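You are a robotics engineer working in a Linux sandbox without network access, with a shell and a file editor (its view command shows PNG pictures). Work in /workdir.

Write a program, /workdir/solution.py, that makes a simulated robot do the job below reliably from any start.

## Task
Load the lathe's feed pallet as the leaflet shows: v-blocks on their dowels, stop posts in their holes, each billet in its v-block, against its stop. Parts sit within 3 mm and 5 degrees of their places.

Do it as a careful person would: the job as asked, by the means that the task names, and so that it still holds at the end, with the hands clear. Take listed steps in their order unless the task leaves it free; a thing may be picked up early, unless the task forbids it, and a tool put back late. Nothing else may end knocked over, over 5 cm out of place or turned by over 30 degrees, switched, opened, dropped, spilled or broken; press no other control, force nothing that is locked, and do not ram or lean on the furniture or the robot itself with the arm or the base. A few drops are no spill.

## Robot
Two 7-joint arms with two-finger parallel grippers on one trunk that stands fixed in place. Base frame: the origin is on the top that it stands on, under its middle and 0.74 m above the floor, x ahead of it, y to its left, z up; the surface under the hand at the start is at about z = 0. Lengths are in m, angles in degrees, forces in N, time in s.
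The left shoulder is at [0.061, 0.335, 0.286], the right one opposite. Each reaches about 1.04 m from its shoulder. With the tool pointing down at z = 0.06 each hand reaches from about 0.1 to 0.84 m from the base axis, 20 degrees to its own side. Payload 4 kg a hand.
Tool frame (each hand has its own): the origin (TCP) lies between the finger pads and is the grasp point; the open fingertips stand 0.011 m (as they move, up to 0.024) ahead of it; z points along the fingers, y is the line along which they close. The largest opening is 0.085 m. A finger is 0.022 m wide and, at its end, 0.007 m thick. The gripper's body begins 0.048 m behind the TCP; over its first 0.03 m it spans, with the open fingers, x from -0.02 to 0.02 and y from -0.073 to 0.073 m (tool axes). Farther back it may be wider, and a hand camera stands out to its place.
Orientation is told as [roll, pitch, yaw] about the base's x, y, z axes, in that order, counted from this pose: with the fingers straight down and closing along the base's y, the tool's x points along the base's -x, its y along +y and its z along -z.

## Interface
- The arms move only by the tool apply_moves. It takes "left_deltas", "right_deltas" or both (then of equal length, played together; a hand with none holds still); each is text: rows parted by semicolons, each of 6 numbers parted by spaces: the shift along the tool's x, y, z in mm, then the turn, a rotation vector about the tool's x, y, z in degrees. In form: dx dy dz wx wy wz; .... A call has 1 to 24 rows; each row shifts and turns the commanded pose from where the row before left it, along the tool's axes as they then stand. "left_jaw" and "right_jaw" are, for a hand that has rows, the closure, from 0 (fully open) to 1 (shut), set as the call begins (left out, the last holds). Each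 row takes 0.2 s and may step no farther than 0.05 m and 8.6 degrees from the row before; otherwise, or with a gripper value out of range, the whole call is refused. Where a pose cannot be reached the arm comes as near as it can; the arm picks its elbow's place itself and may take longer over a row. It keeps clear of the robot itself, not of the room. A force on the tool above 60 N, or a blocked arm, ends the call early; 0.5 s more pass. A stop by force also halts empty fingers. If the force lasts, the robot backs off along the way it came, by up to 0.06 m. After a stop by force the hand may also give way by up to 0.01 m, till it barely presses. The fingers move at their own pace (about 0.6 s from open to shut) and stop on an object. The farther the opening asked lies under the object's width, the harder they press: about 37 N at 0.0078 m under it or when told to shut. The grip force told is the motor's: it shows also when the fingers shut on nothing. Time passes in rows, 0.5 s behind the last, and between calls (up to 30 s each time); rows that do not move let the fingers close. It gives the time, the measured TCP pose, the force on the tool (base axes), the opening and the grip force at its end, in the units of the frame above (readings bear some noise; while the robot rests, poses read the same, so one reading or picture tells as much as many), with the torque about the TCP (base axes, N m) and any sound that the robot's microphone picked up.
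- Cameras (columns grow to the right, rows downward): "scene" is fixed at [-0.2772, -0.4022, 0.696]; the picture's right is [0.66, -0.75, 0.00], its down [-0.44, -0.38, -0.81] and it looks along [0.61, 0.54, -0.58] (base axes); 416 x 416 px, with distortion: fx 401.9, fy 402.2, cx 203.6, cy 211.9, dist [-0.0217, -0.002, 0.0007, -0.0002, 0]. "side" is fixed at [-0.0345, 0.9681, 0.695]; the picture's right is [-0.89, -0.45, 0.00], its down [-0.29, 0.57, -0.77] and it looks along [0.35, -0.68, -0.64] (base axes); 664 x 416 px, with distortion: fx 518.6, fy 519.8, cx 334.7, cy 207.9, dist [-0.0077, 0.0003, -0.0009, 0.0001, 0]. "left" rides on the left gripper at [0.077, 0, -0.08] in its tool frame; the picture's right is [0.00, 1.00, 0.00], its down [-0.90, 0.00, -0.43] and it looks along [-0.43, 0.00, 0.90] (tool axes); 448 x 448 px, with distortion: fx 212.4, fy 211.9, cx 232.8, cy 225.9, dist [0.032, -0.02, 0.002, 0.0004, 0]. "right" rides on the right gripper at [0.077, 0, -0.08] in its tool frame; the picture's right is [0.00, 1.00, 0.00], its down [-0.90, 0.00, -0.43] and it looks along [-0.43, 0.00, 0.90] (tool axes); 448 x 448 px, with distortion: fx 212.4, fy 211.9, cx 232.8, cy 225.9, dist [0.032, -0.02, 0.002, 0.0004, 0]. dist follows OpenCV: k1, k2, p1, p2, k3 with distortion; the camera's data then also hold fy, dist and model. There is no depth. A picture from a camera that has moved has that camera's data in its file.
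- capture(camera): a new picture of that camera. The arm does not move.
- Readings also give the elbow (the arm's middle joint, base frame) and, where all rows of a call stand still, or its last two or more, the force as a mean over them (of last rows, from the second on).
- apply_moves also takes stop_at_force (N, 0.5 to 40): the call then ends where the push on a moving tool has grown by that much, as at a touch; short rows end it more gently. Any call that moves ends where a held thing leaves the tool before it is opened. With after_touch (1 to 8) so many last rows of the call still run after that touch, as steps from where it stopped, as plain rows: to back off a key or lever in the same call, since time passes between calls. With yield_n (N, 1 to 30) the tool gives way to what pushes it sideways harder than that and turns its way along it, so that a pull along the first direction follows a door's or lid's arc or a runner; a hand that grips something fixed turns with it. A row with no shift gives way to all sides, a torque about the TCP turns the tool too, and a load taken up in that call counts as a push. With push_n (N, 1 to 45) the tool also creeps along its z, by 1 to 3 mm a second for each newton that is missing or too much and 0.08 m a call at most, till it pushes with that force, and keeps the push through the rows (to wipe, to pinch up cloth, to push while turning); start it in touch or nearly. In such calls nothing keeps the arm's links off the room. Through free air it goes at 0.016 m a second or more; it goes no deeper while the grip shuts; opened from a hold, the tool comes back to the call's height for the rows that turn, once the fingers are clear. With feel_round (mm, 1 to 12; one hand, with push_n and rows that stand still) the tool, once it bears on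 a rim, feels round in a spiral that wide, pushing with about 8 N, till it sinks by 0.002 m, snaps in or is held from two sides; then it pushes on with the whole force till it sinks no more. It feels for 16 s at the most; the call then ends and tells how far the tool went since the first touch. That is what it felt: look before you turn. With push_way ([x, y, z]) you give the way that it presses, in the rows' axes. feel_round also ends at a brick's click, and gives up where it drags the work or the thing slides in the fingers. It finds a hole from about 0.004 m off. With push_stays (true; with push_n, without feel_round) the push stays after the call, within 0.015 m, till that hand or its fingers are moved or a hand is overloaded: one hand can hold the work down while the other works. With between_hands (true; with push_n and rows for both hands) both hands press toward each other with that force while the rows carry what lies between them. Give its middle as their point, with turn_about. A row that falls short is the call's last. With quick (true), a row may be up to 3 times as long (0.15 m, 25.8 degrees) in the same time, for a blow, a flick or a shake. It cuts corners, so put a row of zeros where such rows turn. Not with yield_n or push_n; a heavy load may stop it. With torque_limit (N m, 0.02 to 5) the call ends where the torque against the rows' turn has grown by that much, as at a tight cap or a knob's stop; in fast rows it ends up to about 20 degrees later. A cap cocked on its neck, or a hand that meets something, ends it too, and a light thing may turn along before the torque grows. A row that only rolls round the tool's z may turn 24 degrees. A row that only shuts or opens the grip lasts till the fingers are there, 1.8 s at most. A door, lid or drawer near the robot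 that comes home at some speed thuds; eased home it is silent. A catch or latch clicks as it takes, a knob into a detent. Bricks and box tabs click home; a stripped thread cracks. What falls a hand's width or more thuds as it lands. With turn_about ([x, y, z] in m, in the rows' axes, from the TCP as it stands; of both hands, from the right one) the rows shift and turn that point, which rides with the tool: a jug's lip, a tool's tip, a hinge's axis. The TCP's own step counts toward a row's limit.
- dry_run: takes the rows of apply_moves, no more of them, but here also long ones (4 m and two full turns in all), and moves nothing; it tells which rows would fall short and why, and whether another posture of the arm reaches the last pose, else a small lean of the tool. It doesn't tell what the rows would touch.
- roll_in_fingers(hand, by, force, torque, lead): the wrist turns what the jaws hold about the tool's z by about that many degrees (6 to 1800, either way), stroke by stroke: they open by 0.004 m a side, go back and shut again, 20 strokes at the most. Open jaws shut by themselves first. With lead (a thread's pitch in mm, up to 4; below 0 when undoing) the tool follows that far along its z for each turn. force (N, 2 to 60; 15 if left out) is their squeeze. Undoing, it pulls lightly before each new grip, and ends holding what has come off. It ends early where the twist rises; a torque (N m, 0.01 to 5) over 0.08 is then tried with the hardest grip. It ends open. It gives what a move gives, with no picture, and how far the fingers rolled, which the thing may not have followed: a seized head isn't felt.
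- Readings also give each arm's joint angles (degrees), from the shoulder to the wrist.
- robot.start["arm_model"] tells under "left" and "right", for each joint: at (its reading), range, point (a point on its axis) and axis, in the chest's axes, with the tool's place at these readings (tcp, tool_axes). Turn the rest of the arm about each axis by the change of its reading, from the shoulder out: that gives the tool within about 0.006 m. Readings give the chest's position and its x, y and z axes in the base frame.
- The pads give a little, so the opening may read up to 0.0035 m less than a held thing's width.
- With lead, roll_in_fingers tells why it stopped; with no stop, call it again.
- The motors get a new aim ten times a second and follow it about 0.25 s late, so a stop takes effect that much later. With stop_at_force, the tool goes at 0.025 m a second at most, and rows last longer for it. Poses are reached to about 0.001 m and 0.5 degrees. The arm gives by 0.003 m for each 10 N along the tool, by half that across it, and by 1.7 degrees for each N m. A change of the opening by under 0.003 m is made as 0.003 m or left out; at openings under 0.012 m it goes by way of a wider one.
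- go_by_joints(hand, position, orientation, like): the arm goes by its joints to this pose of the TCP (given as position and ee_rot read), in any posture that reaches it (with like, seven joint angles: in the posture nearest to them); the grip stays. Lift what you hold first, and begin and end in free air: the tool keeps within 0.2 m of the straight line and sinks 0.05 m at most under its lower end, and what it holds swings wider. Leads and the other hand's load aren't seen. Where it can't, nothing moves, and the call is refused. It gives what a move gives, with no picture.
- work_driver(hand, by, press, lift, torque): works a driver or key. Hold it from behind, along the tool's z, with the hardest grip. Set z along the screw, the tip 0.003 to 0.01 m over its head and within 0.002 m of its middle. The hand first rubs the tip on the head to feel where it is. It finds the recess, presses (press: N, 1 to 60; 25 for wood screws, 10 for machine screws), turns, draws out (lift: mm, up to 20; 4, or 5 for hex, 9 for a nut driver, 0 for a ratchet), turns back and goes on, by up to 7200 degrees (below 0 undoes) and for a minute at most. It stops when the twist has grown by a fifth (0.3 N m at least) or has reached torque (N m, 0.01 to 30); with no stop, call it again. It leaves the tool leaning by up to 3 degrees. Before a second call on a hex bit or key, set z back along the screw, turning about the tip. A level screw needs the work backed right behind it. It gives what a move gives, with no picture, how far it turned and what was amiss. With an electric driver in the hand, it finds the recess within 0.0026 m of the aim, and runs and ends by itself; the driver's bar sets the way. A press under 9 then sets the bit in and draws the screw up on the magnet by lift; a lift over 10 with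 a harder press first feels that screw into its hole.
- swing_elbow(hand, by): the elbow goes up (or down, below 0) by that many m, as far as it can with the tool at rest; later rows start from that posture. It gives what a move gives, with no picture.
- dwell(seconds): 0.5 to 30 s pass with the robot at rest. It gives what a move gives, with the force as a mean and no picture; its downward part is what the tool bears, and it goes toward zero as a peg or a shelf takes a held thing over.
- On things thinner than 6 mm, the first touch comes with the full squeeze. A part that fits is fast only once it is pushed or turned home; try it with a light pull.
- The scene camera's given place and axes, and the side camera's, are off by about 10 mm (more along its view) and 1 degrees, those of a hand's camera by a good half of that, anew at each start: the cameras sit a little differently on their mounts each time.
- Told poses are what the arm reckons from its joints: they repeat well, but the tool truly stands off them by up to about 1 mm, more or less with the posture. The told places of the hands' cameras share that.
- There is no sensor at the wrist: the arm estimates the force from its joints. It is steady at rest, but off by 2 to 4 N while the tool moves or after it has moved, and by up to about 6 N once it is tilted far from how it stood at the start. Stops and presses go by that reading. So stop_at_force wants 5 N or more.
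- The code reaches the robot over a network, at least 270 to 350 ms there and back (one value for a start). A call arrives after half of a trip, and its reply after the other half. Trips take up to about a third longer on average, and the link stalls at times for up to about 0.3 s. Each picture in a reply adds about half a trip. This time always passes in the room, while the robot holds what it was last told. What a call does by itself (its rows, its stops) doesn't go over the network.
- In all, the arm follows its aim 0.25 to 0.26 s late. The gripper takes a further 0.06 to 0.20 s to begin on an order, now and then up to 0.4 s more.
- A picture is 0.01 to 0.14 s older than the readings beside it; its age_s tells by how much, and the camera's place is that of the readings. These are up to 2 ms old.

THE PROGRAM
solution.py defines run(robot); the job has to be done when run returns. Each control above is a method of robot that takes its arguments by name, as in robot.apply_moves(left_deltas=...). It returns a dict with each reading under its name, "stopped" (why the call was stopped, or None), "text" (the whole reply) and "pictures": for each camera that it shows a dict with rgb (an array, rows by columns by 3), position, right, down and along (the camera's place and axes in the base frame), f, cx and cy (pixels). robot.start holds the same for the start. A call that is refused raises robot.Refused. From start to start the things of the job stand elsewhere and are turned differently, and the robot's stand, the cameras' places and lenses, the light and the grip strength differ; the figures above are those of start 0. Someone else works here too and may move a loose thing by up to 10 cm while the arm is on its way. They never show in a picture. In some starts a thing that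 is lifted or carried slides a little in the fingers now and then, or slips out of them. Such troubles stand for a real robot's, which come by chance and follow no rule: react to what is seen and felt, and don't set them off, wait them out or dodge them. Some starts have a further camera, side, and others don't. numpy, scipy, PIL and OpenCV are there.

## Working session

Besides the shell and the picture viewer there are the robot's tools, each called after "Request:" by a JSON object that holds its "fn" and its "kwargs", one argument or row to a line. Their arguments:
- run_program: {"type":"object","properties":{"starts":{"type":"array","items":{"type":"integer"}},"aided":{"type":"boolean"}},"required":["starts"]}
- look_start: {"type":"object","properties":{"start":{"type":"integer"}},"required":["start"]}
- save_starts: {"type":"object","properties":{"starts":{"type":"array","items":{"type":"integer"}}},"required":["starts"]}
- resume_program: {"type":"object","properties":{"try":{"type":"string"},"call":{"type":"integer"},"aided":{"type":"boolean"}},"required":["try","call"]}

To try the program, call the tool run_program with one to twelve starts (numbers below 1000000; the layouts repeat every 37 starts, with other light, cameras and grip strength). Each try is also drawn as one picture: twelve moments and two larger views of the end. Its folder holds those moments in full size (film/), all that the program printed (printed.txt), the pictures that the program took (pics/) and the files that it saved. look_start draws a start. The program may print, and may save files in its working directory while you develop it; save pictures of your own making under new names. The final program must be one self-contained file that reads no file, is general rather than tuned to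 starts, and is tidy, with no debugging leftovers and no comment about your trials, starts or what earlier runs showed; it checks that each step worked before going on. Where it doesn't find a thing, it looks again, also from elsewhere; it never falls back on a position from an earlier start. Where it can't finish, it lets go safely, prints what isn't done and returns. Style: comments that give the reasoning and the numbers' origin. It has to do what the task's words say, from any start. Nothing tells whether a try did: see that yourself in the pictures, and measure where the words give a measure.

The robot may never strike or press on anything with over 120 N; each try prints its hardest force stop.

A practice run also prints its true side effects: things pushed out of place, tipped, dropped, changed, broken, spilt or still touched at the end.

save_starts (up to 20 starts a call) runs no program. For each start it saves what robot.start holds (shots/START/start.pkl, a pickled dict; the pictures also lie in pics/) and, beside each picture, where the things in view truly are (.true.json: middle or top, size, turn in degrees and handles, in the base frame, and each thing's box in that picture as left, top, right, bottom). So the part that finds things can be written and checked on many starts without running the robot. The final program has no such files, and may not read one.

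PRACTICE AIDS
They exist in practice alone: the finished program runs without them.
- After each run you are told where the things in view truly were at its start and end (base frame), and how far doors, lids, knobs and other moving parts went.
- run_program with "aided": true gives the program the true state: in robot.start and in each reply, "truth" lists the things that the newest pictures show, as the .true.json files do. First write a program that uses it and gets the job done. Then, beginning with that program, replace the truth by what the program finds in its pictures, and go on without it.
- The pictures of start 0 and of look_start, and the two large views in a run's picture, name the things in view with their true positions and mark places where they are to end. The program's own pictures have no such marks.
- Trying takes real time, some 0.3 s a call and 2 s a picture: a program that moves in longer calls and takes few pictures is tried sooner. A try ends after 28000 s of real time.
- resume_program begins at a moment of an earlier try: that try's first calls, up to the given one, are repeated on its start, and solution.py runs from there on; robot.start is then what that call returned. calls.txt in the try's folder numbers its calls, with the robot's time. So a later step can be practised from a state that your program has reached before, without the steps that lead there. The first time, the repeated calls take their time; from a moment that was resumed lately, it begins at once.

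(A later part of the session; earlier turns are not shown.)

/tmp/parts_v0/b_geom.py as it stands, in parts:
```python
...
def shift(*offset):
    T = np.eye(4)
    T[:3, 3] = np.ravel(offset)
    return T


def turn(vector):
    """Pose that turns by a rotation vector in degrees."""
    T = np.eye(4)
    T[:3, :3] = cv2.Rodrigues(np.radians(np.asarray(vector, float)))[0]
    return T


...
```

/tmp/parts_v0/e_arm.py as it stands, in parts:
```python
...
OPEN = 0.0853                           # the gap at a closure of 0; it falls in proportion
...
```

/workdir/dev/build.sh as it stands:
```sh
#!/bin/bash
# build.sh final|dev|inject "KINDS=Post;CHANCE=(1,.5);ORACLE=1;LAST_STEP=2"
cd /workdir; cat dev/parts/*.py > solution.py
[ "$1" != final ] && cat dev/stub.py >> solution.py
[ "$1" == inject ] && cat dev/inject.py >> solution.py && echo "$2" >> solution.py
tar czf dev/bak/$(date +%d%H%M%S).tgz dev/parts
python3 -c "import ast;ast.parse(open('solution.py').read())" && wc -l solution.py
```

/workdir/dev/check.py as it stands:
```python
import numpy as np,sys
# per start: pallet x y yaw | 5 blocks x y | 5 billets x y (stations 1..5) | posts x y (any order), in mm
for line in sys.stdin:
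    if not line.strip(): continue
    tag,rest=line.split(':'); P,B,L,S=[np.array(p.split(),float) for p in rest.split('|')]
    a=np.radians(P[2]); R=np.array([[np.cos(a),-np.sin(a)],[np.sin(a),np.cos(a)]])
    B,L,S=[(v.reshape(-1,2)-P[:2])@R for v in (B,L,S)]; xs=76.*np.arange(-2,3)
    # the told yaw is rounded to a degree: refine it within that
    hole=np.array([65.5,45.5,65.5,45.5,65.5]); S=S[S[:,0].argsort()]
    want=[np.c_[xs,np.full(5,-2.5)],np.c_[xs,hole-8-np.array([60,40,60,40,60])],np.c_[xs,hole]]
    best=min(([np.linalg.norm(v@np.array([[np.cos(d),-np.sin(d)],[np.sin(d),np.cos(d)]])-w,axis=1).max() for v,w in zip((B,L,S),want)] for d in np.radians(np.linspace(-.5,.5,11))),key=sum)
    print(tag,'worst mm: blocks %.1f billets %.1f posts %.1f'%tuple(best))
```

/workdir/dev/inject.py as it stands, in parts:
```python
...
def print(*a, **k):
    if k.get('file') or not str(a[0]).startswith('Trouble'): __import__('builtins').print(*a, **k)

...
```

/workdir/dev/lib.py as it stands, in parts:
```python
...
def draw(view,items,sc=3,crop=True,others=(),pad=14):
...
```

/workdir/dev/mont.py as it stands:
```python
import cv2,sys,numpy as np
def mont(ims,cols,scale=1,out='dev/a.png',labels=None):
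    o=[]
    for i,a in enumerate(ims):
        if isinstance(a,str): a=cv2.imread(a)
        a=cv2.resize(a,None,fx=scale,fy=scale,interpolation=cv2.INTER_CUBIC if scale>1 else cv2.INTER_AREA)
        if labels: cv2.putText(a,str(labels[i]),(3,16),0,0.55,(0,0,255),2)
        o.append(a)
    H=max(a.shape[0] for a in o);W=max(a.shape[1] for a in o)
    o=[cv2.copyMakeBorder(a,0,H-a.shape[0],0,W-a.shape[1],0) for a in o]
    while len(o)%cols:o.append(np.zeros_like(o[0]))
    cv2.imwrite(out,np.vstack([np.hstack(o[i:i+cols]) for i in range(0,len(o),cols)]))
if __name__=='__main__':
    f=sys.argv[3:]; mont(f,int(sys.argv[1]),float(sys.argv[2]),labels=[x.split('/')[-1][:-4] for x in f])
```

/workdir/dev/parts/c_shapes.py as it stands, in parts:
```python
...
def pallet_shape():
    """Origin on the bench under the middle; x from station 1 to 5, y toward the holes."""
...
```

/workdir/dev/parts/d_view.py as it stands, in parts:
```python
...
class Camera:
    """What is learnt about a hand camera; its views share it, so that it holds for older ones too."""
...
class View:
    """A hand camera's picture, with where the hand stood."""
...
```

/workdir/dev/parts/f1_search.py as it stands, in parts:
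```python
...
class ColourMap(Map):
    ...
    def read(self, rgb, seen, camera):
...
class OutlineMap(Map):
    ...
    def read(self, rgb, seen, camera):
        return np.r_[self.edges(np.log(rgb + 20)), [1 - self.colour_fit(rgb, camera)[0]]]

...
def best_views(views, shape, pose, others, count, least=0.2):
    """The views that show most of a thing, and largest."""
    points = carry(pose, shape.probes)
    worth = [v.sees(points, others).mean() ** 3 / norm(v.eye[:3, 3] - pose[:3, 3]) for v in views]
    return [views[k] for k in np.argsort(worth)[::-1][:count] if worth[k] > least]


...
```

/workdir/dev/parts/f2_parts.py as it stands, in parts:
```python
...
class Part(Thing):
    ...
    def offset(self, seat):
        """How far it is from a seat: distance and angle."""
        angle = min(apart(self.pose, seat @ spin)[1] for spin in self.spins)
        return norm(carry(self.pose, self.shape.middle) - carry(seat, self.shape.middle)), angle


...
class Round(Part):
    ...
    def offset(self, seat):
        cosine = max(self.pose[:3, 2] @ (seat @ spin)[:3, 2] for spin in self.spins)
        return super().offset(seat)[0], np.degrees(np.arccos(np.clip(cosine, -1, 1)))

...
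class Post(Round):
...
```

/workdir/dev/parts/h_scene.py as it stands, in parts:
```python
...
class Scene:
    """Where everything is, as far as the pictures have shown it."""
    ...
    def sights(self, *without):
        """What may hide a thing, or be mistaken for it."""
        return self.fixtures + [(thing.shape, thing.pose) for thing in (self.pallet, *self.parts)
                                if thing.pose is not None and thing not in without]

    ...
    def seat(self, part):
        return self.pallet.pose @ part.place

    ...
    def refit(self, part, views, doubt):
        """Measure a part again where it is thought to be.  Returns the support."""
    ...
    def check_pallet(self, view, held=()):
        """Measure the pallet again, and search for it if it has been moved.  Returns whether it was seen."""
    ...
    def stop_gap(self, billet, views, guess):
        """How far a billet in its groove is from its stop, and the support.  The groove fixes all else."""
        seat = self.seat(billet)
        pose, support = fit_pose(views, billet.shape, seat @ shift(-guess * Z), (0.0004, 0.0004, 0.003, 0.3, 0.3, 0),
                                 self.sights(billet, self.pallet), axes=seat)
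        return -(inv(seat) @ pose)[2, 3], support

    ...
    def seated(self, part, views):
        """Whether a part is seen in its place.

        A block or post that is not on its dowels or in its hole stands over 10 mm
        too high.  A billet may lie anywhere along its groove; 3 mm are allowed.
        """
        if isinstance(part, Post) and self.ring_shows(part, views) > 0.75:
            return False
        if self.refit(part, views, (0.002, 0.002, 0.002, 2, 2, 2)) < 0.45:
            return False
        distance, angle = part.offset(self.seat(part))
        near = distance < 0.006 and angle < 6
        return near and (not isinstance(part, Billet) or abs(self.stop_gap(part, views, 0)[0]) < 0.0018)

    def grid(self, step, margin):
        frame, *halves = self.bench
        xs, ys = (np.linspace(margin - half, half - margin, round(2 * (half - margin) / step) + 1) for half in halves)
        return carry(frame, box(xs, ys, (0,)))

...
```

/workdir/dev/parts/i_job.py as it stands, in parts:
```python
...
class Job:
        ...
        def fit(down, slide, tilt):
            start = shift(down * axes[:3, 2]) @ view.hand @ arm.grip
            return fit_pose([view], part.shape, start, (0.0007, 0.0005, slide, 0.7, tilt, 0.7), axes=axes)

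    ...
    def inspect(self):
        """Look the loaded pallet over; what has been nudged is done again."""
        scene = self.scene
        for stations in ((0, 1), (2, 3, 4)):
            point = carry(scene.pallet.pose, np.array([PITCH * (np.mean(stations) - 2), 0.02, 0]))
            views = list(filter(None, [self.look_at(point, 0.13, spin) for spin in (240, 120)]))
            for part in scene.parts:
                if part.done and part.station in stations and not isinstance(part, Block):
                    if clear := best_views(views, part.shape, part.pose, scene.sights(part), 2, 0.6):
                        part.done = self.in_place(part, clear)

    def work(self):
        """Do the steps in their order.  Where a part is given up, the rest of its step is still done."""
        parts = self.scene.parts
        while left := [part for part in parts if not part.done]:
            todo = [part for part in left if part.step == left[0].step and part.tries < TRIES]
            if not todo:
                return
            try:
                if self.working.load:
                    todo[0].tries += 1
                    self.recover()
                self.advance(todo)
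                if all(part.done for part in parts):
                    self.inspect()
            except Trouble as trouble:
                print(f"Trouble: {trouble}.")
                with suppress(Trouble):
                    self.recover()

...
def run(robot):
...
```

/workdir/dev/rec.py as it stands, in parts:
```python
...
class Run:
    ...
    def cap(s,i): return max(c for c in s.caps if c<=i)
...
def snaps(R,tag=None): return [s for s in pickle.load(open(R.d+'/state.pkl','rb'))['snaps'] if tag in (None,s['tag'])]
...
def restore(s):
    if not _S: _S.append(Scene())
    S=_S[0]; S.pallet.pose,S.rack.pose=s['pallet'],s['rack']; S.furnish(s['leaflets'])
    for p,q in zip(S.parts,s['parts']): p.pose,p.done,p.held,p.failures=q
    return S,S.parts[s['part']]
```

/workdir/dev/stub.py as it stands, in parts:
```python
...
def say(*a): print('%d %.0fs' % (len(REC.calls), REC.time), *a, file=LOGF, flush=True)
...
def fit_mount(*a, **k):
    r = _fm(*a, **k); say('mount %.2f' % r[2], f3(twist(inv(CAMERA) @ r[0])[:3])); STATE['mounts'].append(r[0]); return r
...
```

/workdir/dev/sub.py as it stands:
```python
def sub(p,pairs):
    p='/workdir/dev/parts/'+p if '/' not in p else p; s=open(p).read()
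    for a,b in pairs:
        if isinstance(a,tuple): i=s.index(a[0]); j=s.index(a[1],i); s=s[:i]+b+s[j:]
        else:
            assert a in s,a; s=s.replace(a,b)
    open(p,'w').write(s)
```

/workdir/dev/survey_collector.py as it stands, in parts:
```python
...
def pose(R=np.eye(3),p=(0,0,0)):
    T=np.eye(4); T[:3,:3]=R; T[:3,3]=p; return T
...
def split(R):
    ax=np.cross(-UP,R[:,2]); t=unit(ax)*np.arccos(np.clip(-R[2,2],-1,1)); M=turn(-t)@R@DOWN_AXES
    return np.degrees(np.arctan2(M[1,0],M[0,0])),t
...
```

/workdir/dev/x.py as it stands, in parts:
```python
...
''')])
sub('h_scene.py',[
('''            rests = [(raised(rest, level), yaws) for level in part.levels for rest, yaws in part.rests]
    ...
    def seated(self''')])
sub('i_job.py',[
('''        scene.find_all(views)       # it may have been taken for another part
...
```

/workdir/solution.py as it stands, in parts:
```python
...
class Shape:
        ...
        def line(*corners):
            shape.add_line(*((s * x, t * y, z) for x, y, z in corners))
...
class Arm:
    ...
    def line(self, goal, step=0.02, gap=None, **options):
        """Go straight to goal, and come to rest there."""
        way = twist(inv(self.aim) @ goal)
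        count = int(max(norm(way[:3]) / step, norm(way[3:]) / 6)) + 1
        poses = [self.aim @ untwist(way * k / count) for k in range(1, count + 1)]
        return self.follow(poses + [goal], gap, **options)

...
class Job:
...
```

```bash
cd /workdir && cat > dev/t_gap.py <<'E'
import os; os.environ['OMP_NUM_THREADS']=os.environ['OPENBLAS_NUM_THREADS']='1'
exec(open('/workdir/dev/lib.py').read()); cv2.setNumThreads(1)
PAL={1096:(265,218,-102.3),1097:(223,166,-85.6),1098:(310,210,-89.4),1099:(263,100,-90),1100:(303,152,-92),1101:(264,100,111.3),1102:(295,189,-90.6),1103:(246,200,92),1104:(296,210,-87),1105:(313,100,-90),1106:(306,181,-77.5),1131:(266,201,-80)}
def view(f,cam):
    p=json.load(open(f[:-4]+'.json')); p['rgb']=cv2.imread(f)[...,::-1]; return View(p,OPEN,cam)
def load(s):
    fs=sorted((f for f in glob.glob(f'/workdir/runs/047_start{s}/pics/*.png') if '/000_' not in f),key=lambda f:int(f.split('/')[-1].split('_')[0]))
    side=fs[-1].split('_')[-1]; cam=Camera(); c=f'/tmp/mount{s}.pkl'
    x,y,a=PAL[s]; P=shift(x/1e3,y/1e3,0)@turn(a*Z)
    if not os.path.exists(c):
        cal=[view(f,cam) for f in fs[8:20] if f.endswith(side)][:4]
        pickle.dump(fit_mount(cal,pallet_shape(),P),open(c,'wb'))
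    cam.mount,P,sup=pickle.load(open(c,'rb'))
    return [view(f,cam) for f in fs[-4:] if f.endswith(side)],P,sup
def scene(P):
    S=Scene(); S.pallet.pose=P
    for p in S.parts: p.pose,p.done=S.seat(p),True
    return S
def one(s):
    V,P,sup=load(s); out=['%d mount %.2f views %d'%(s,sup,len(V))]
    for k,p in enumerate(scene(P).parts):
        if not isinstance(p,Billet): continue
        vs=V[:2] if p.station<2 else V[2:]
        for v in vs:
            S=scene(P); p=S.parts[k]; S.check_pallet(v); seat=S.seat(p)
            clear=bool(best_views([v],p.shape,p.pose,S.sights(p),2,.6)); t=time.time()
            fits=[S.stop_gap(p,[v],g) for g in np.arange(-0.02,0.021,0.005)]
            out.append('  %s %s '%(p.name[:5],'clear' if clear else 'hid  ')+' '.join('%5.1f/%.2f'%(g*1e3,q) for g,q in fits)+' %.1fs'%(time.time()-t))
    return '\n'.join(out)
if __name__=='__main__':
    from multiprocessing import Pool
    with Pool(2) as Q:
        for o in Q.imap(one,[int(a) for a in sys.argv[1:]] or list(PAL)): print(o,flush=True)
E
time python dev/t_gap.py 1103 1096 1101 1105
```

```text
1103 mount 0.87 views 4
  alumi clear -22.5/0.46 -16.6/0.45  -2.6/0.55  -0.1/0.59   0.7/0.62   0.9/0.62   3.1/0.57  12.8/0.40  21.2/0.38 0.5s
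  alumi clear -19.0/0.45 -15.6/0.47 -11.4/0.48  -0.2/0.73  -0.4/0.73  -0.1/0.72  11.1/0.59  12.2/0.59  19.5/0.53 0.5s
  nylon clear -15.6/0.60 -15.4/0.60  -9.0/0.61  -2.6/0.68   2.2/0.70  10.4/0.83  10.5/0.83  10.6/0.83  14.4/0.73 0.5s
  nylon clear -17.7/0.52 -14.7/0.54  -5.9/0.60  -2.9/0.68   1.5/0.73  10.2/0.93  10.2/0.93  10.2/0.93  19.0/0.69 0.6s
  brass clear -24.6/0.64 -12.9/0.62  -7.7/0.66  -0.6/0.77  -0.3/0.78  -0.0/0.79   5.0/0.57  14.9/0.48  17.6/0.48 0.5s
  brass clear -21.8/0.58 -13.5/0.58  -7.7/0.62  -1.4/0.80  -1.4/0.80  -0.0/0.73  12.6/0.67  13.8/0.67  16.7/0.60 0.4s
  coppe clear -14.8/0.50 -10.4/0.58  -3.5/0.72  -0.5/0.79  -0.3/0.80  -0.1/0.80   4.1/0.64  11.6/0.47  22.0/0.44 0.5s
  coppe clear -20.2/0.51 -14.0/0.52  -4.3/0.68  -0.6/0.78  -0.6/0.78  -0.5/0.78   6.6/0.52  12.7/0.48  22.2/0.48 0.7s
  steel clear -16.6/0.53 -10.4/0.58  -9.9/0.58   0.3/0.76   0.4/0.76   0.5/0.75   4.5/0.54   7.7/0.50  20.3/0.43 0.6s
  steel clear -19.0/0.43 -13.1/0.48 -12.0/0.48  -0.3/0.70  -0.3/0.70  -0.2/0.69   7.6/0.47  12.9/0.45  20.2/0.48 0.5s
1096 mount 0.91 views 4
  alumi clear -20.9/0.43 -13.9/0.44 -10.2/0.51   0.5/0.75   0.5/0.76   0.5/0.75   8.7/0.64  12.2/0.57  20.1/0.55 0.4s
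  alumi clear -17.4/0.60 -14.3/0.61  -6.9/0.69  -0.8/0.83  -0.7/0.83  -0.7/0.83   4.4/0.70  13.4/0.57  18.7/0.56 0.4s
  nylon clear -19.6/0.64 -13.7/0.69  -7.2/0.75  -1.0/0.94   0.0/0.95   0.0/0.95   6.2/0.81  15.9/0.76  19.5/0.75 0.6s
  nylon clear -17.2/0.66 -14.1/0.70  -7.2/0.75  -0.2/0.97  -0.1/0.97   4.5/0.78   6.1/0.78  16.1/0.68  19.1/0.67 0.4s
  brass clear -18.1/0.47 -11.1/0.58  -8.5/0.63  -0.8/0.75  -0.7/0.75  -0.7/0.75  10.0/0.58  11.6/0.57  19.5/0.50 0.5s
  brass clear -16.6/0.65 -16.4/0.65  -4.2/0.75   0.1/0.83   0.3/0.84   0.5/0.84   4.0/0.71  12.5/0.53  19.7/0.51 0.5s
  coppe clear -19.1/0.50 -11.8/0.51 -11.1/0.50   0.5/0.77   0.6/0.77   0.7/0.76   9.4/0.49  14.2/0.47  20.6/0.46 0.5s
  coppe clear -16.6/0.47 -10.8/0.51  -7.3/0.56  -0.7/0.72  -0.5/0.71  -0.3/0.71   3.0/0.58   9.5/0.44  19.9/0.36 0.5s
  steel clear -17.0/0.46 -10.9/0.49  -9.2/0.52  -1.2/0.77  -1.1/0.78   0.2/0.73   8.1/0.50  16.2/0.47  20.6/0.45 0.5s
  steel clear -17.8/0.49 -12.1/0.54  -6.2/0.62  -0.5/0.80  -0.3/0.82  -0.2/0.81   2.4/0.71  12.8/0.51  19.6/0.44 0.5s
1101 mount 0.90 views 4
  alumi clear -20.0/0.36 -15.2/0.44  -9.5/0.41  -4.3/0.41  -0.2/0.57   3.1/0.49  10.3/0.36  15.0/0.35  19.5/0.36 0.5s
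  alumi clear -18.2/0.45 -15.9/0.45  -8.7/0.52  -0.3/0.68  -0.2/0.68   0.7/0.69   8.4/0.59  14.0/0.51  18.8/0.49 0.6s
  nylon clear -19.7/0.69 -13.5/0.73 -13.2/0.73  -0.4/0.87  -0.4/0.87  -0.3/0.87   9.7/0.52  16.6/0.52  22.4/0.51 0.6s
  nylon clear -20.6/0.61 -15.4/0.63  -8.8/0.65  -0.9/0.95  -0.9/0.95   0.2/0.92  11.8/0.73  12.2/0.73  18.0/0.63 0.6s
  brass clear -17.8/0.62 -13.4/0.62  -9.1/0.64  -1.1/0.77   0.0/0.79   0.2/0.77  10.1/0.47  14.5/0.45  18.8/0.44 0.6s
  brass clear -19.4/0.53 -16.2/0.54 -10.4/0.60  -0.8/0.87  -0.8/0.86   2.0/0.73   6.8/0.69  14.2/0.73  14.3/0.71 0.5s
  coppe clear -15.8/0.61 -15.6/0.61  -7.6/0.64  -0.3/0.77  -0.3/0.77  -0.2/0.77   8.4/0.50  13.9/0.44  19.4/0.41 0.5s
  coppe clear -19.0/0.54 -13.3/0.55 -11.3/0.56  -0.8/0.79  -0.7/0.79  -0.6/0.78   8.9/0.49  15.4/0.51  21.8/0.51 0.5s
  steel clear -16.2/0.61 -14.1/0.65  -7.7/0.60  -0.1/0.69   0.5/0.72   2.8/0.70  10.6/0.48  12.7/0.47  20.3/0.45 0.6s
  steel clear -18.8/0.41 -12.5/0.41 -11.7/0.42   0.1/0.66   0.2/0.66   0.2/0.66   8.2/0.42  14.1/0.40  20.7/0.44 0.5s
1105 mount 0.89 views 4
  alumi clear -18.9/0.58 -13.1/0.59  -6.8/0.63  -1.4/0.80  -1.4/0.81   0.0/0.80   9.9/0.63  13.8/0.61  18.9/0.60 0.5s
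  alumi clear -21.1/0.51 -13.7/0.51  -8.9/0.54  -0.8/0.67  -0.7/0.67  -0.7/0.67   7.5/0.49  11.0/0.47  19.0/0.41 0.6s
  nylon clear -17.4/0.68 -15.1/0.69  -6.6/0.74   0.3/0.93   0.3/0.93   0.3/0.93   7.8/0.71  13.8/0.68  19.9/0.65 0.5s
  nylon clear -18.4/0.62 -15.0/0.64  -6.0/0.73  -0.3/0.94  -0.2/0.94  -0.2/0.94   4.2/0.72  14.8/0.54  18.0/0.52 0.5s
  brass clear -20.3/0.48 -12.8/0.55 -10.4/0.59  -4.1/0.59   0.6/0.69   2.0/0.66   4.8/0.58  13.8/0.44  20.0/0.44 0.4s
  brass clear -17.3/0.62 -12.3/0.71  -8.0/0.76  -5.8/0.77   1.0/0.78   1.1/0.79   7.4/0.65  16.7/0.57  18.0/0.58 0.5s
  coppe clear -19.4/0.54 -12.0/0.57  -7.5/0.64  -2.7/0.75  -0.8/0.76   0.9/0.71   9.2/0.55  16.2/0.52  18.9/0.52 0.4s
  coppe clear -21.2/0.50 -10.0/0.60  -9.0/0.63  -0.5/0.76  -0.4/0.76  -0.3/0.76   5.5/0.51   9.6/0.48  21.0/0.42 0.5s
  steel clear -21.5/0.56 -15.9/0.61  -8.2/0.64  -1.4/0.76  -1.3/0.75   0.3/0.74   9.2/0.59  17.6/0.58  17.9/0.58 0.5s
  steel clear -16.4/0.53 -14.2/0.55  -0.8/0.75  -0.6/0.75  -0.5/0.75  -0.3/0.75   7.1/0.55   9.9/0.50  20.4/0.45 0.5s
real	0m16.668s
user	0m31.132s
sys	0m0.500s
```

```bash
cd /workdir && python - <<'E'
exec(open('dev/sub.py').read())
sub('h_scene.py',[(('        if self.refit(part, views, (0.002, 0.002, 0.002, 2, 2, 2)) < 0.45:','    def grid(self'),
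'''        gap = 0
        if isinstance(part, Billet):
            # Its sides fit anywhere along the groove, so places are compared; each fit reaches some 5 mm.
            fits = [self.stop_gap(part, views, guess) for guess in np.arange(0, 0.031, 0.005)]
            gap = max(fits, key=lambda fit: fit[1] - 2 * abs(fit[0]))[0]        # in a tie, the nearer one
            part.pose = self.seat(part) @ shift(-gap * Z)
        if self.refit(part, views, (0.002, 0.002, 0.002, 2, 2, 2)) < 0.45:
            return False
        distance, angle = part.offset(self.seat(part))
        return distance < 0.006 and angle < 6 and abs(gap) < 0.0018

''')])
sub('i_job.py',[('''                if all(part.done for part in parts):
                    self.inspect()
''','''                # The posts are looked over before billets hem them in, and everything again at the end.
                if all(part.done for part in parts if part.step <= Post.step or left[0].step > Post.step):
                    self.inspect()
''' if False else '''                # The posts are looked over before the billets hem them in, and all again at the end.
                due = Post if isinstance(todo[0], Post) else Part
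                if all(part.done for part in parts if isinstance(part, due)):
                    self.inspect()
'''),('"""Look the loaded pallet over; what has been nudged is done again."""','"""Look the pallet over from above; what is amiss or has been nudged is done again."""')])
E
cat dev/rec.py | head -50
cat > dev/t_gap2.py <<'E'
import os; os.environ['OMP_NUM_THREADS']=os.environ['OPENBLAS_NUM_THREADS']='1'
exec(open('/workdir/dev/rec.py').read()); cv2.setNumThreads(1)
def old(self,part,views):
    if self.refit(part, views, (0.002, 0.002, 0.002, 2, 2, 2)) < 0.45: return False
    distance, angle = part.offset(self.seat(part))
    return distance < 0.006 and angle < 6 and abs(self.stop_gap(part, views, 0)[0]) < 0.0018
def one(run):
    out=[]
    try: R=Run(run.split('/')[-1]); sn=snaps(R,'seated')
    except Exception as e: return out
    ins=[int(l.split()[0]) for l in R.log if l.endswith('INSPECT')]+[1e9]
    for s in sn:
        S,p=restore(s)
        if not isinstance(p,Billet) or p.pose is None or s['call']>ins[0]: continue
        v=R.view(R.cap(s['call'])); r=[]
        for d in (0,.006,.011):
            for f in (old,Scene.seated):
                S,p=restore(s); p.place=p.place@shift(d*Z); p.pose=S.seat(p); r.append(bool(f(S,p,[v])))
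        out.append((run[-12:],s['call'],p.name,*r))
    return out
if __name__=='__main__':
    from multiprocessing import Pool
    runs=sorted(sum([glob.glob('/workdir/runs/'+p) for p in sys.argv[1:]],[]))
    with Pool(2) as P: A=sum(P.map(one,runs,1),[])
    print(len(A),'passed old/new at 0, 6, 11 mm:',np.array([a[3:] for a in A]).sum(0))
    for a in A:
        if a[3]!=a[4] or a[6] or a[8]: print(*a)
E
time python dev/t_gap2.py '028_*' '032_*'
```

```text
exec(open('/workdir/dev/lib.py').read())
np.set_printoptions(suppress=True,precision=2,linewidth=160)
class Run:
    def __init__(s,run):
        s.d=glob.glob(f'/workdir/runs/{run}')[0]; s.C=pickle.load(open(s.d+'/calls.pkl','rb'))
        s.caps=[i+1 for i,c in enumerate(s.C) if c[0]=='capture']
        fs=sorted((f for f in glob.glob(s.d+'/pics/*.png') if '/000_' not in f),key=lambda f:int(f.split('/')[-1].split('_')[0]))
        s.file=dict(zip(s.caps,fs)); s.M={h:Camera() for h in('left','right')}
        st=pickle.load(open(s.d+'/state.pkl','rb')); s.M['right'].mount,s.M['left'].mount=st['mounts'][0],st['mounts'][-1]
        s.log=open(s.d+'/log.txt').read().split('\n')
        sup=[float(l.split()[3]) for l in s.log if ' mount ' in l]
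        s.M['right'].mount=next((m for m,q in zip(st['mounts'],sup) if q>.67),st['mounts'][0])
        for h in s.M: s.M[h].bench=bench_tones([v for v in map(s.view,s.caps[:8]) if v.side==h])
    def picture(s,i):
        n,k,r=s.C[i-1]; side=k['camera']; p=dict(r['pictures'][side]); p['rgb']=cv2.imread(s.file[i])[...,::-1]
        gap=next((c[2][side+'_finger_gap'] for c in s.C[i-2::-1] if side+'_finger_gap' in c[2]),.085)
        return p,gap,side,r.get('truth')
    def view(s,i):
        p,gap,side,t=s.picture(i); v=View(p,gap,s.M[side]); v.side=side; v.truth=t; v.i=i; v.gap=gap; return v
    def cap(s,i): return max(c for c in s.caps if c<=i)
    def show(s,idx,cols=4,sc=1): mont([s.file[s.cap(i)] for i in idx],cols,sc,labels=idx)
def near(v,name,pt=None):
    ts=[t for t in v.truth if name in t['name']]
    pt=carry(v.hand,np.array([0,0,.03])) if pt is None else pt
    return min(ts,key=lambda t:norm(np.array(t['centre'])-pt))
def cpose(t,shape):
    T=tpose(t); return shift(np.array(t['centre'])-carry(T,shape.middle))@T
def scene_of(R):
    """Scene as begin() would have it, from the recorded views."""
    f=R.d+'/scene.pkl'; S=Scene()
    if not glob.glob(f):
        n=int([l for l in R.log if ' mount ' in l][-1].split()[0])
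        V=[R.view(i) for i in R.caps if i<=n]
        assert S.find_fixtures(V[:8])
        S.pallet.pose=max((fit_pose(V[8:],S.pallet.shape,S.pallet.pose@turn(a*Z),(.005,.005,.001,0,0,1)) for a in (0,180)),key=lambda r:r[1])[0]
        S.refine_fixtures(V)
        for p in S.missing(): S.find(p,V,S.bench)
        pickle.dump((S.pallet.pose,S.rack.pose,[T for s,T in S.fixtures if s is LEAFLET],[p.pose for p in S.parts]),open(f,'wb'))
    S.pallet.pose,S.rack.pose,L,P=pickle.load(open(f,'rb')); S.furnish(L)
    for p,T in zip(S.parts,P): p.pose=T
    return S
class Fake:
    def __init__(s,R,i):
        s.start={}
        for c in R.C[:i]: s.start.update(c[2])
def arm_at(R,i,side):
    a=Arm(Fake(R,i),side); a.camera=R.M[side]; return a
def snaps(R,tag=None): return [s for s in pickle.load(open(R.d+'/state.pkl','rb'))['snaps'] if tag in (None,s['tag'])]
_S=[]
def restore(s):
72 passed old/new at 0, 6, 11 mm: [15 10  5  1 10  0]
28_start1026 300 aluminium billet True False False False True False
28_start1026 374 brass billet True False True False False False
28_start1026 396 copper billet False False False True False False
28_start1027 360 nylon billet True False True False False False
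28_start1027 387 brass billet True False True False False False
28_start1028 295 nylon billet True False False False False False
real	0m52.788s
user	1m43.097s
sys	0m0.343s
```

```bash
cd /workdir && sed -n 50,70p dev/rec.py; cat > /tmp/dbg.py <<'E'
exec(open('/workdir/dev/rec.py').read())
R=Run('028_start1026'); sn=snaps(R,'seated')
print([l for l in R.log if ' mount ' in l], len(R.caps), len(R.file), len(glob.glob(R.d+'/pics/*.png')))
ims=[]
for s in sn:
    S,p=restore(s)
    if not isinstance(p,Billet): continue
    v=R.view(R.cap(s['call'])); print(s['call'],v.i,p.name,S.refit(p,[v],(0.002,0.002,0.002,2,2,2)),p.offset(S.seat(p)),S.stop_gap(p,[v],0),[l for l in R.log if l.startswith('%d '%s['call']) and p.name in l][:3])
    ims.append(draw(v,[(p.shape,S.seat(p))],1,False))
mont(ims[:6],3)
E
python /tmp/dbg.py; ls -d runs/04[0-6]* | tr '\n' ' '
```

```text
def restore(s):
    if not _S: _S.append(Scene())
    S=_S[0]; S.pallet.pose,S.rack.pose=s['pallet'],s['rack']; S.furnish(s['leaflets'])
    for p,q in zip(S.parts,s['parts']): p.pose,p.done,p.held,p.failures=q
    return S,S.parts[s['part']]
['39 76s mount 0.89 (2.3 0.5 9.8)', '49 106s mount 0.91 (0.5 -3.1 1.5)'] 117 117 121
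300 299 aluminium billet 0.7517845732827471 (np.float64(0.002096861996402619), np.float64(0.34398050662611784)) (np.float64(-0.0021341891918769673), np.float64(0.7498797897958582)) ['300 583s refit aluminium billet 0.75 moved(2.2 0.2 0.1)0.4deg ', '300 583s stopgap aluminium billet guess 0.0 seen -2.1 sup 0.75 ', '300 583s NOT SEATED aluminium billet 2.1mm 0.3deg']
324 323 aluminium billet 0.7498844153282457 (np.float64(0.00036052958579603755), np.float64(0.1595871793542987)) (np.float64(-4.007704180214455e-05), np.float64(0.7464721135323984)) ['324 618s refit aluminium billet 0.75 moved(-0.2 0.4 -0.3)0.2deg ', '324 618s stopgap aluminium billet guess 0.0 seen -0.0 sup 0.75 ', '324 618s SEATED aluminium billet 0.4mm 0.2deg']
349 348 nylon billet 0.9486343201376557 (np.float64(0.0007360701457764148), np.float64(0.12441197990590934)) (np.float64(-0.00044875619019685287), np.float64(0.9464140562426786)) ['349 662s refit nylon billet 0.95 moved(0.9 -0.5 0.1)0.2deg ', '349 662s stopgap nylon billet guess 0.0 seen -0.4 sup 0.95 ', '349 662s SEATED nylon billet 0.7mm 0.1deg']
374 373 brass billet 0.8226423707803547 (np.float64(0.0012576685803397587), np.float64(0.5010081275188968)) (np.float64(4.802645305690412e-05), np.float64(0.8016436820392147)) ['374 703s refit brass billet 0.82 moved(-0.5 0.2 -1.2)0.5deg ', '374 703s stopgap brass billet guess 0.0 seen 0.0 sup 0.80 ', '374 703s SEATED brass billet 1.3mm 0.5deg']
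396 395 copper billet 0.8135714889724023 (np.float64(0.0008459160139753697), np.float64(0.7229659683930565)) (np.float64(-0.0004625041982220801), np.float64(0.801640360866162)) ['396 742s refit copper billet 0.81 moved(0.2 -0.0 -0.6)0.7deg ', '396 742s stopgap copper billet guess 0.0 seen -0.5 sup 0.80 ', '396 742s SEATED copper billet 0.8mm 0.7deg']
421 420 steel billet 0.7419785783862417 (np.float64(0.0008920206158764669), np.float64(0.36022567270932765)) (np.float64(8.622050709272688e-05), np.float64(0.7366980958767197)) ['421 781s refit steel billet 0.74 moved(-0.6 0.1 -0.7)0.4deg ', '421 781s stopgap steel billet guess 0.0 seen 0.1 sup 0.74 ', '421 781s SEATED steel billet 0.9mm 0.4deg']
425 425 aluminium billet 0.8199596629687472 (np.float64(0.00044718630341618174), np.float64(0.4862591369865733)) (np.float64(0.00020646817778813276), np.float64(0.7970324524525537)) ['425 789s refit aluminium billet 0.86 moved(0.4 -0.0 -0.0)0.0deg ', '425 789s stopgap aluminium billet guess 0.0 seen -0.5 sup 0.86 ', '425 789s SEATED aluminium billet 0.5mm 0.2deg']
425 425 copper billet 0.8796251626209255 (np.float64(0.0018485918158620898), np.float64(0.7526940303960298)) (np.float64(-0.00031691829777213965), np.float64(0.8459541261193445)) ['425 789s refit copper billet 0.88 moved(-0.5 0.5 -0.9)0.3deg ', '425 789s stopgap copper billet guess 0.0 seen -0.3 sup 0.85 ', '425 789s SEATED copper billet 1.8mm 0.8deg']
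429 429 nylon billet 0.9188039328417525 (np.float64(0.0005795033068314266), np.float64(0.27324058717715005)) (np.float64(-0.0005165563268937357), np.float64(0.917347323101213)) ['429 799s refit nylon billet 0.95 moved(0.3 0.2 0.6)0.4deg ', '429 799s stopgap nylon billet guess 0.0 seen -0.9 sup 0.94 ', '429 799s SEATED nylon billet 1.2mm 0.5deg']
429 429 brass billet 0.864074896985596 (np.float64(0.0018103896657467274), np.float64(0.9994783618769906)) (np.float64(-0.0006725650235882008), np.float64(0.6934491988179081)) ['429 799s refit brass billet 0.86 moved(0.5 0.0 -0.6)0.5deg ', '429 799s stopgap brass billet guess 0.0 seen -0.7 sup 0.69 ', '429 799s SEATED brass billet 1.8mm 1.0deg']
429 429 steel billet 0.8514222303948448 (np.float64(0.0016516284972801407), np.float64(0.40918992750711075)) (np.float64(9.542517466487599e-06), np.float64(0.7893133415903317)) ['429 799s refit steel billet 0.85 moved(0.0 0.7 -0.7)0.6deg ', '429 799s stopgap steel billet guess 0.0 seen 0.0 sup 0.79 ', '429 799s SEATED steel billet 1.7mm 0.4deg']
runs/040_start519 runs/040_start523 runs/040_start527 runs/040_start531 runs/040_start535 runs/040_start539 runs/040_start543 runs/040_start547 runs/040_start551 runs/040_start554 runs/041_start535 runs/042_start535 runs/043_start531 runs/044_start1084 runs/044_start1085 runs/044_start1086 runs/044_start1087 runs/044_start1088 runs/044_start1089 runs/044_start1090 runs/044_start1091 runs/044_start1092 runs/044_start1093 runs/044_start1094 runs/044_start1095 runs/045_start1094 runs/046_start1094 runs/046_start576 runs/046_start578 runs/046_start580 runs/046_start613 runs/046_start615 runs/046_start617 runs/046_start650 runs/046_start652 runs/046_start654 runs/046_start689 runs/046_start691 
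```

```bash
cd /workdir && sed -i 's|S,p=restore(s); p.place=p.place@shift(d\*Z); p.pose=S.seat(p); r.append(bool(f(S,p,\[v\])))|S,p=restore(s); keep=p.place; p.place=keep@shift(d*Z); p.pose=S.seat(p); r.append(bool(f(S,p,[v]))); p.place=keep|' dev/t_gap2.py && time python dev/t_gap2.py '028_*' '032_*'
cat > /tmp/t3.py <<'E'
exec(open('/workdir/dev/t_gap.py').read().split("if __name__")[0])
def two(s):
    V,P,sup=load(s); out=[]
    for k,p in enumerate(scene(P).parts):
        if isinstance(p,Block): continue
        r=''
        for v in (V[:2] if p.station<2 else V[2:]):
            S=scene(P); p=S.parts[k]; S.check_pallet(v)
            r+='-' if not best_views([v],p.shape,p.pose,S.sights(p),2,.6) else 'y' if S.seated(p,[v]) else 'N'
        out.append(p.name[:2]+p.name[-1]*isinstance(p,Post)+':'+r)
    return '%d '%s+' '.join(out)
from multiprocessing import Pool
with Pool(2) as Q: print('\n'.join(Q.map(two,list(PAL))))
E
python /tmp/t3.py
```

```text
72 passed old/new at 0, 6, 11 mm: [70 70 15  0 24  0]
1096 st1:-y st2:-y st3:-y st4:-y st5:-y al:yy ny:yy br:yy co:yy st:yy
1097 st1:-y st2:-y st3:-y st4:-y st5:-y al:yy ny:yy br:yy co:yy st:yy
1098 st1:-y st2:-y st3:-y st4:-y st5:-y al:yy ny:yy br:yy co:yy st:yy
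1099 st1:-y st2:-y st3:-y st4:-y st5:-y al:yy ny:yy br:yy co:yy st:yy
1100 st1:-y st2:-y st3:-y st4:-y st5:-y al:yy ny:yy br:yy co:yy st:yy
1101 st1:-- st2:y- st3:-- st4:y- st5:y- al:yy ny:yy br:yy co:yy st:yy
1102 st1:-y st2:-y st3:-y st4:-y st5:-y al:yy ny:yy br:y- co:yy st:yy
1103 st1:y- st2:y- st3:y- st4:y- st5:y- al:yy ny:NN br:yy co:yy st:yy
1104 st1:-y st2:-y st3:-y st4:-y st5:-y al:yy ny:yy br:yy co:yy st:yy
1105 st1:-y st2:-y st3:-y st4:-y st5:-y al:yy ny:yy br:yy co:yy st:yy
1106 st1:-y st2:-y st3:-y st4:-y st5:-y al:yy ny:yy br:yy co:yy st:Ny
1131 st1:-y st2:-y st3:-y st4:-y st5:yy al:yy ny:yy br:y- co:yy st:yy
real	1m15.547s
user	2m25.529s
sys	0m0.292s
```

```bash
cd /workdir && dev/build.sh dev && cat >> solution.py <<'E'
_sh = Job.slide_home; _ip = Job.in_place; SPOILT = set()
def _slide(self, arm):
    p = arm.load
    if p.colour in ('nylon', 'copper', 'brass') and p.name not in SPOILT:
        SPOILT.add(p.name); say('SPOIL', p.name); p.fake = p.colour != 'copper'
        if p.colour != 'brass': arm.line(shift(-0.005 * self.scene.pallet.pose[:3, 1]) @ arm.aim, 0.002)
        return
    _sh(self, arm)
def _inp(self, part, views):
    if getattr(part, 'fake', False): part.fake = False; return True
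    return _ip(self, part, views)
Job.slide_home, Job.in_place = _slide, _inp
E
```

```text
2149 solution.py
```

Request:
{"fn": "run_program", "kwargs": {
  "starts": [1103,1097],
  "aided": true
}}

```text
start 1103: the program ran to its end; ended at 1013 s after 498 calls; force stops 0; side effects: none; picture: runs/048_start1103/film.png
truly, at the start (base frame, m): pallet plate middle [0.246, 0.2, 0.015], turned 92.0 degrees; blue v-block middle [0.597, 0.458, 0.017], turned -21.0 degrees; stop post middle [0.465, 0.288, 0.038], turned -90.0 degrees; aluminium billet middle [0.411, -0.192, 0.023], turned 19.0 degrees; green v-block middle [0.329, 0.697, 0.013], turned 172.0 degrees; stop post middle [0.465, 0.244, 0.038], turned -90.0 degrees; copper billet middle [0.474, -0.033, 0.014], turned 63.0 degrees; red v-block middle [0.438, 0.647, 0.016], turned -165.0 degrees; stop post middle [0.465, 0.2, 0.038], turned -90.0 degrees; nylon billet middle [0.256, -0.092, 0.031], turned -91.0 degrees; yellow v-block middle [0.273, 0.496, 0.014], turned -52.0 degrees; stop post middle [0.465, 0.156, 0.038], turned -90.0 degrees; steel billet middle [0.622, -0.137, 0.016], turned -60.0 degrees; white v-block middle [0.5, 0.371, 0.012], turned 135.0 degrees; stop post middle [0.465, 0.112, 0.038], turned -90.0 degrees; brass billet middle [0.318, -0.11, 0.022], turned -90.0 degrees
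truly, at the end (base frame, m): pallet plate middle [0.246, 0.2, 0.015], turned 92.0 degrees; blue v-block middle [0.253, 0.048, 0.036], turned 92.0 degrees; stop post middle [0.175, 0.35, 0.039], turned -29.0 degrees; aluminium billet middle [0.254, 0.048, 0.065], turned 2.0 degrees; green v-block middle [0.251, 0.124, 0.032], turned 92.0 degrees; stop post middle [0.197, 0.274, 0.039], turned 31.0 degrees; copper billet middle [0.25, 0.124, 0.053], turned 2.0 degrees; red v-block middle [0.249, 0.2, 0.035], turned -88.0 degrees; stop post middle [0.18, 0.197, 0.039], turned 2.0 degrees; nylon billet middle [0.249, 0.2, 0.061], turned -178.0 degrees; yellow v-block middle [0.246, 0.276, 0.033], turned -88.0 degrees; stop post middle [0.202, 0.122, 0.039], turned 92.0 degrees; steel billet middle [0.245, 0.276, 0.055], turned -178.0 degrees; white v-block middle [0.243, 0.352, 0.031], turned 92.0 degrees; stop post middle [0.185, 0.046, 0.039], turned 62.0 degrees; brass billet middle [0.243, 0.352, 0.051], turned -178.0 degrees
Trouble: the right hand was stopped in row 5 (right hand): the held thing left the tool; the commanded pose is now the measured one.
The pallet is loaded.

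start 1097: the program ran to its end; ended at 920 s after 471 calls; force stops 0; side effects: none; picture: runs/048_start1097/film.png
truly, at the start (base frame, m): pallet plate middle [0.223, 0.166, 0.015], turned -86.0 degrees; blue v-block middle [0.477, 0.399, 0.017], turned -97.0 degrees; stop post middle [0.415, 0.238, 0.038], turned -90.0 degrees; aluminium billet middle [0.33, -0.16, 0.034], turned -90.0 degrees; green v-block middle [0.285, 0.541, 0.013], turned -1.0 degrees; stop post middle [0.415, 0.194, 0.038], turned -90.0 degrees; copper billet middle [0.392, -0.16, 0.024], turned -90.0 degrees; red v-block middle [0.439, 0.552, 0.016], turned 47.0 degrees; stop post middle [0.415, 0.15, 0.038], turned -90.0 degrees; nylon billet middle [0.126, -0.18, 0.02], turned 130.0 degrees; yellow v-block middle [0.143, 0.426, 0.014], turned 166.0 degrees; stop post middle [0.415, 0.106, 0.038], turned -90.0 degrees; steel billet middle [0.454, -0.206, 0.023], turned -92.0 degrees; white v-block middle [0.413, 0.313, 0.012], turned -161.0 degrees; stop post middle [0.415, 0.062, 0.038], turned -90.0 degrees; brass billet middle [0.247, -0.135, 0.021], turned 78.0 degrees
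truly, at the end (base frame, m): pallet plate middle [0.223, 0.166, 0.015], turned -86.0 degrees; blue v-block middle [0.208, 0.317, 0.036], turned -86.0 degrees; stop post middle [0.301, 0.019, 0.039], turned -86.0 degrees; aluminium billet middle [0.209, 0.318, 0.065], turned -176.0 degrees; green v-block middle [0.215, 0.241, 0.032], turned -85.0 degrees; stop post middle [0.275, 0.093, 0.039], turned -86.0 degrees; copper billet middle [0.215, 0.241, 0.053], turned -175.0 degrees; red v-block middle [0.221, 0.165, 0.035], turned 95.0 degrees; stop post middle [0.289, 0.171, 0.039], turned -86.0 degrees; nylon billet middle [0.221, 0.165, 0.061], turned -175.0 degrees; yellow v-block middle [0.226, 0.09, 0.033], turned 94.0 degrees; stop post middle [0.263, 0.245, 0.039], turned -176.0 degrees; steel billet middle [0.227, 0.09, 0.055], turned -176.0 degrees; white v-block middle [0.232, 0.014, 0.031], turned -85.0 degrees; stop post middle [0.277, 0.322, 0.039], turned -145.0 degrees; brass billet middle [0.233, 0.014, 0.051], turned -175.0 degrees
The pallet is loaded.
```

```bash
cd /workdir && for s in 1103 1097; do echo == $s; grep -E "SPOIL|INSPECT|SEATED|TROUBLE|GONE|HUNT|ASIDE|STOP|cpu" runs/048_start$s/log.txt | cut -c1-110 | awk '/INSPECT/{f=1} f' | awk '{printf "%s; ", $0}'; echo; done; python dev/check.py <<'E'
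1103: 246 200 92|253 48 251 124 249 200 246 276 243 352|254 48 250 124 249 200 245 276 243 352|175 350 197 274 180 197 202 122 185 46
1097: 223 166 -86|208 317 215 241 221 165 226 90 232 14|209 318 215 241 221 165 227 90 233 14|301 19 275 93 289 171 263 245 277 322
E
dev/build.sh final && awk 'length>120' solution.py | wc -l && cp solution.py dev/bak/final_049.py && tar czf dev/bak/parts_049.tgz dev/parts && diff solution.py dev/bak/final_047.py
```

```text
== 1103
257 536s INSPECT; 261 547s SEATED stop post 1 1.1mm 0.6deg; 261 547s SEATED stop post 2 1.3mm 0.6deg; 265 558s SEATED stop post 3 1.4mm 0.6deg; 265 558s SEATED stop post 4 0.9mm 0.3deg; 265 558s SEATED stop post 5 1.0mm 1.2deg; 290 602s SEATED aluminium billet 0.2mm 0.5deg; 308 637s SPOIL nylon billet; 327 675s SPOIL brass billet; 345 710s SPOIL copper billet; 350 718s NOT SEATED copper billet 7.9mm 0.4deg; 352 722s NOT SEATED copper billet 7.8mm 0.3deg; 375 758s SEATED copper billet 1.4mm 0.2deg; 402 813s SEATED steel billet 1.2mm 0.4deg; 402 813s INSPECT; 406 821s SEATED stop post 1 1.2mm 0.9deg; 406 821s SEATED stop post 2 1.7mm 0.5deg; 406 821s SEATED aluminium billet 0.4mm 0.8deg; 406 821s SEATED copper billet 1.4mm 1.1deg; 410 833s SEATED stop post 3 1.0mm 0.6deg; 410 833s SEATED stop post 4 0.8mm 1.0deg; 410 833s SEATED stop post 5 1.0mm 1.3deg; 410 833s NOT SEATED nylon billet 10.1mm 0.2deg; 410 833s NOT SEATED nylon billet 9.5mm 0.4deg; 412 838s NOT SEATED nylon billet 9.4mm 0.4deg; 412 838s NOT SEATED brass billet 3.9mm 0.6deg; 412 838s NOT SEATED brass billet 5.7mm 0.6deg; 414 842s NOT SEATED brass billet 5.1mm 0.4deg; 414 842s SEATED steel billet 1.2mm 1.0deg; 439 882s SEATED nylon billet 0.4mm 0.2deg; 450 901s STOP stopped in row 5 (right hand): the held thing left the tool; the commanded pose is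 now the measu; 450 901s TROUBLE the right hand was stopped in row 5 (right hand): the held thing left the tool; the commanded; 451 903s HUNT brass billet; 487 974s SEATED brass billet 1.4mm 0.6deg; 487 974s INSPECT; 491 983s SEATED stop post 1 1.4mm 1.6deg; 491 983s SEATED stop post 2 2.5mm 1.3deg; 491 983s SEATED aluminium billet 0.2mm 0.7deg; 491 983s SEATED copper billet 1.1mm 0.9deg; 495 996s SEATED stop post 3 1.9mm 1.0deg; 495 996s SEATED stop post 4 1.2mm 1.7deg; 495 996s SEATED stop post 5 0.8mm 1.1deg; 495 996s SEATED nylon billet 0.3mm 0.8deg; 495 996s SEATED brass billet 1.5mm 0.8deg; 495 996s SEATED steel billet 1.2mm 1.2deg; 498 1012s cpu 106; 
== 1097
249 483s INSPECT; 254 496s SEATED stop post 1 1.3mm 0.8deg; 254 496s SEATED stop post 2 0.7mm 0.4deg; 258 506s SEATED stop post 3 1.5mm 0.3deg; 258 506s SEATED stop post 4 1.0mm 0.4deg; 258 506s SEATED stop post 5 0.8mm 0.3deg; 281 550s SEATED aluminium billet 0.3mm 0.0deg; 304 605s SPOIL nylon billet; 324 641s SPOIL brass billet; 350 699s SPOIL copper billet; 355 706s NOT SEATED copper billet 9.3mm 0.1deg; 357 711s NOT SEATED copper billet 9.4mm 0.5deg; 379 746s SEATED copper billet 1.1mm 0.4deg; 402 786s SEATED steel billet 1.0mm 0.4deg; 402 786s INSPECT; 406 796s SEATED stop post 1 1.4mm 1.1deg; 406 796s SEATED stop post 2 0.9mm 0.4deg; 406 796s SEATED aluminium billet 1.5mm 0.5deg; 406 796s SEATED copper billet 1.8mm 1.0deg; 410 808s SEATED stop post 3 1.4mm 0.6deg; 410 808s SEATED stop post 4 1.2mm 0.8deg; 410 808s SEATED stop post 5 1.0mm 0.3deg; 410 808s NOT SEATED nylon billet 10.1mm 0.2deg; 410 808s NOT SEATED nylon billet 10.4mm 0.2deg; 412 813s NOT SEATED nylon billet 9.0mm 0.3deg; 412 813s NOT SEATED brass billet 5.5mm 0.5deg; 412 813s NOT SEATED brass billet 5.8mm 0.1deg; 414 817s NOT SEATED brass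 billet 6.3mm 0.2deg; 414 817s SEATED steel billet 2.1mm 0.8deg; 436 851s SEATED nylon billet 0.2mm 0.4deg; 461 886s SEATED brass billet 2.0mm 0.7deg; 461 886s INSPECT; 465 896s SEATED stop post 1 1.7mm 1.6deg; 465 896s SEATED stop post 2 1.1mm 0.5deg; 465 896s SEATED aluminium billet 1.5mm 0.6deg; 465 896s SEATED copper billet 2.0mm 1.0deg; 469 908s SEATED stop post 3 1.5mm 0.7deg; 469 908s SEATED stop post 4 1.2mm 1.5deg; 469 908s SEATED stop post 5 1.3mm 0.3deg; 469 908s SEATED nylon billet 0.5mm 0.5deg; 469 908s SEATED brass billet 1.8mm 0.6deg; 469 908s SEATED steel billet 2.5mm 0.7deg; 471 920s cpu 99; 
1103 worst mm: blocks 0.6 billets 1.0 posts 1.2
1097 worst mm: blocks 0.9 billets 0.9 posts 1.1
2059 solution.py
0
1553,1558d1552
<         gap = 0
<         if isinstance(part, Billet):
<             # Its sides fit anywhere along the groove, so places are compared; each fit reaches some 5 mm.
<             fits = [self.stop_gap(part, views, guess) for guess in np.arange(0, 0.031, 0.005)]
<             gap = max(fits, key=lambda fit: fit[1] - 2 * abs(fit[0]))[0]        # in a tie, the nearer one
<             part.pose = self.seat(part) @ shift(-gap * Z)
1562c1556,1557
<         return distance < 0.006 and angle < 6 and abs(gap) < 0.0018
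---
>         near = distance < 0.006 and angle < 6
>         return near and (not isinstance(part, Billet) or abs(self.stop_gap(part, views, 0)[0]) < 0.0018)
2008c2003
<         """Look the pallet over from above; what is amiss or has been nudged is done again."""
---
>         """Look the loaded pallet over; what has been nudged is done again."""
2030,2032c2025
<                 # The posts are looked over before the billets hem them in, and all again at the end.
<                 due = Post if isinstance(todo[0], Post) else Part
<                 if all(part.done for part in parts if isinstance(part, due)):
---
>                 if all(part.done for part in parts):
```

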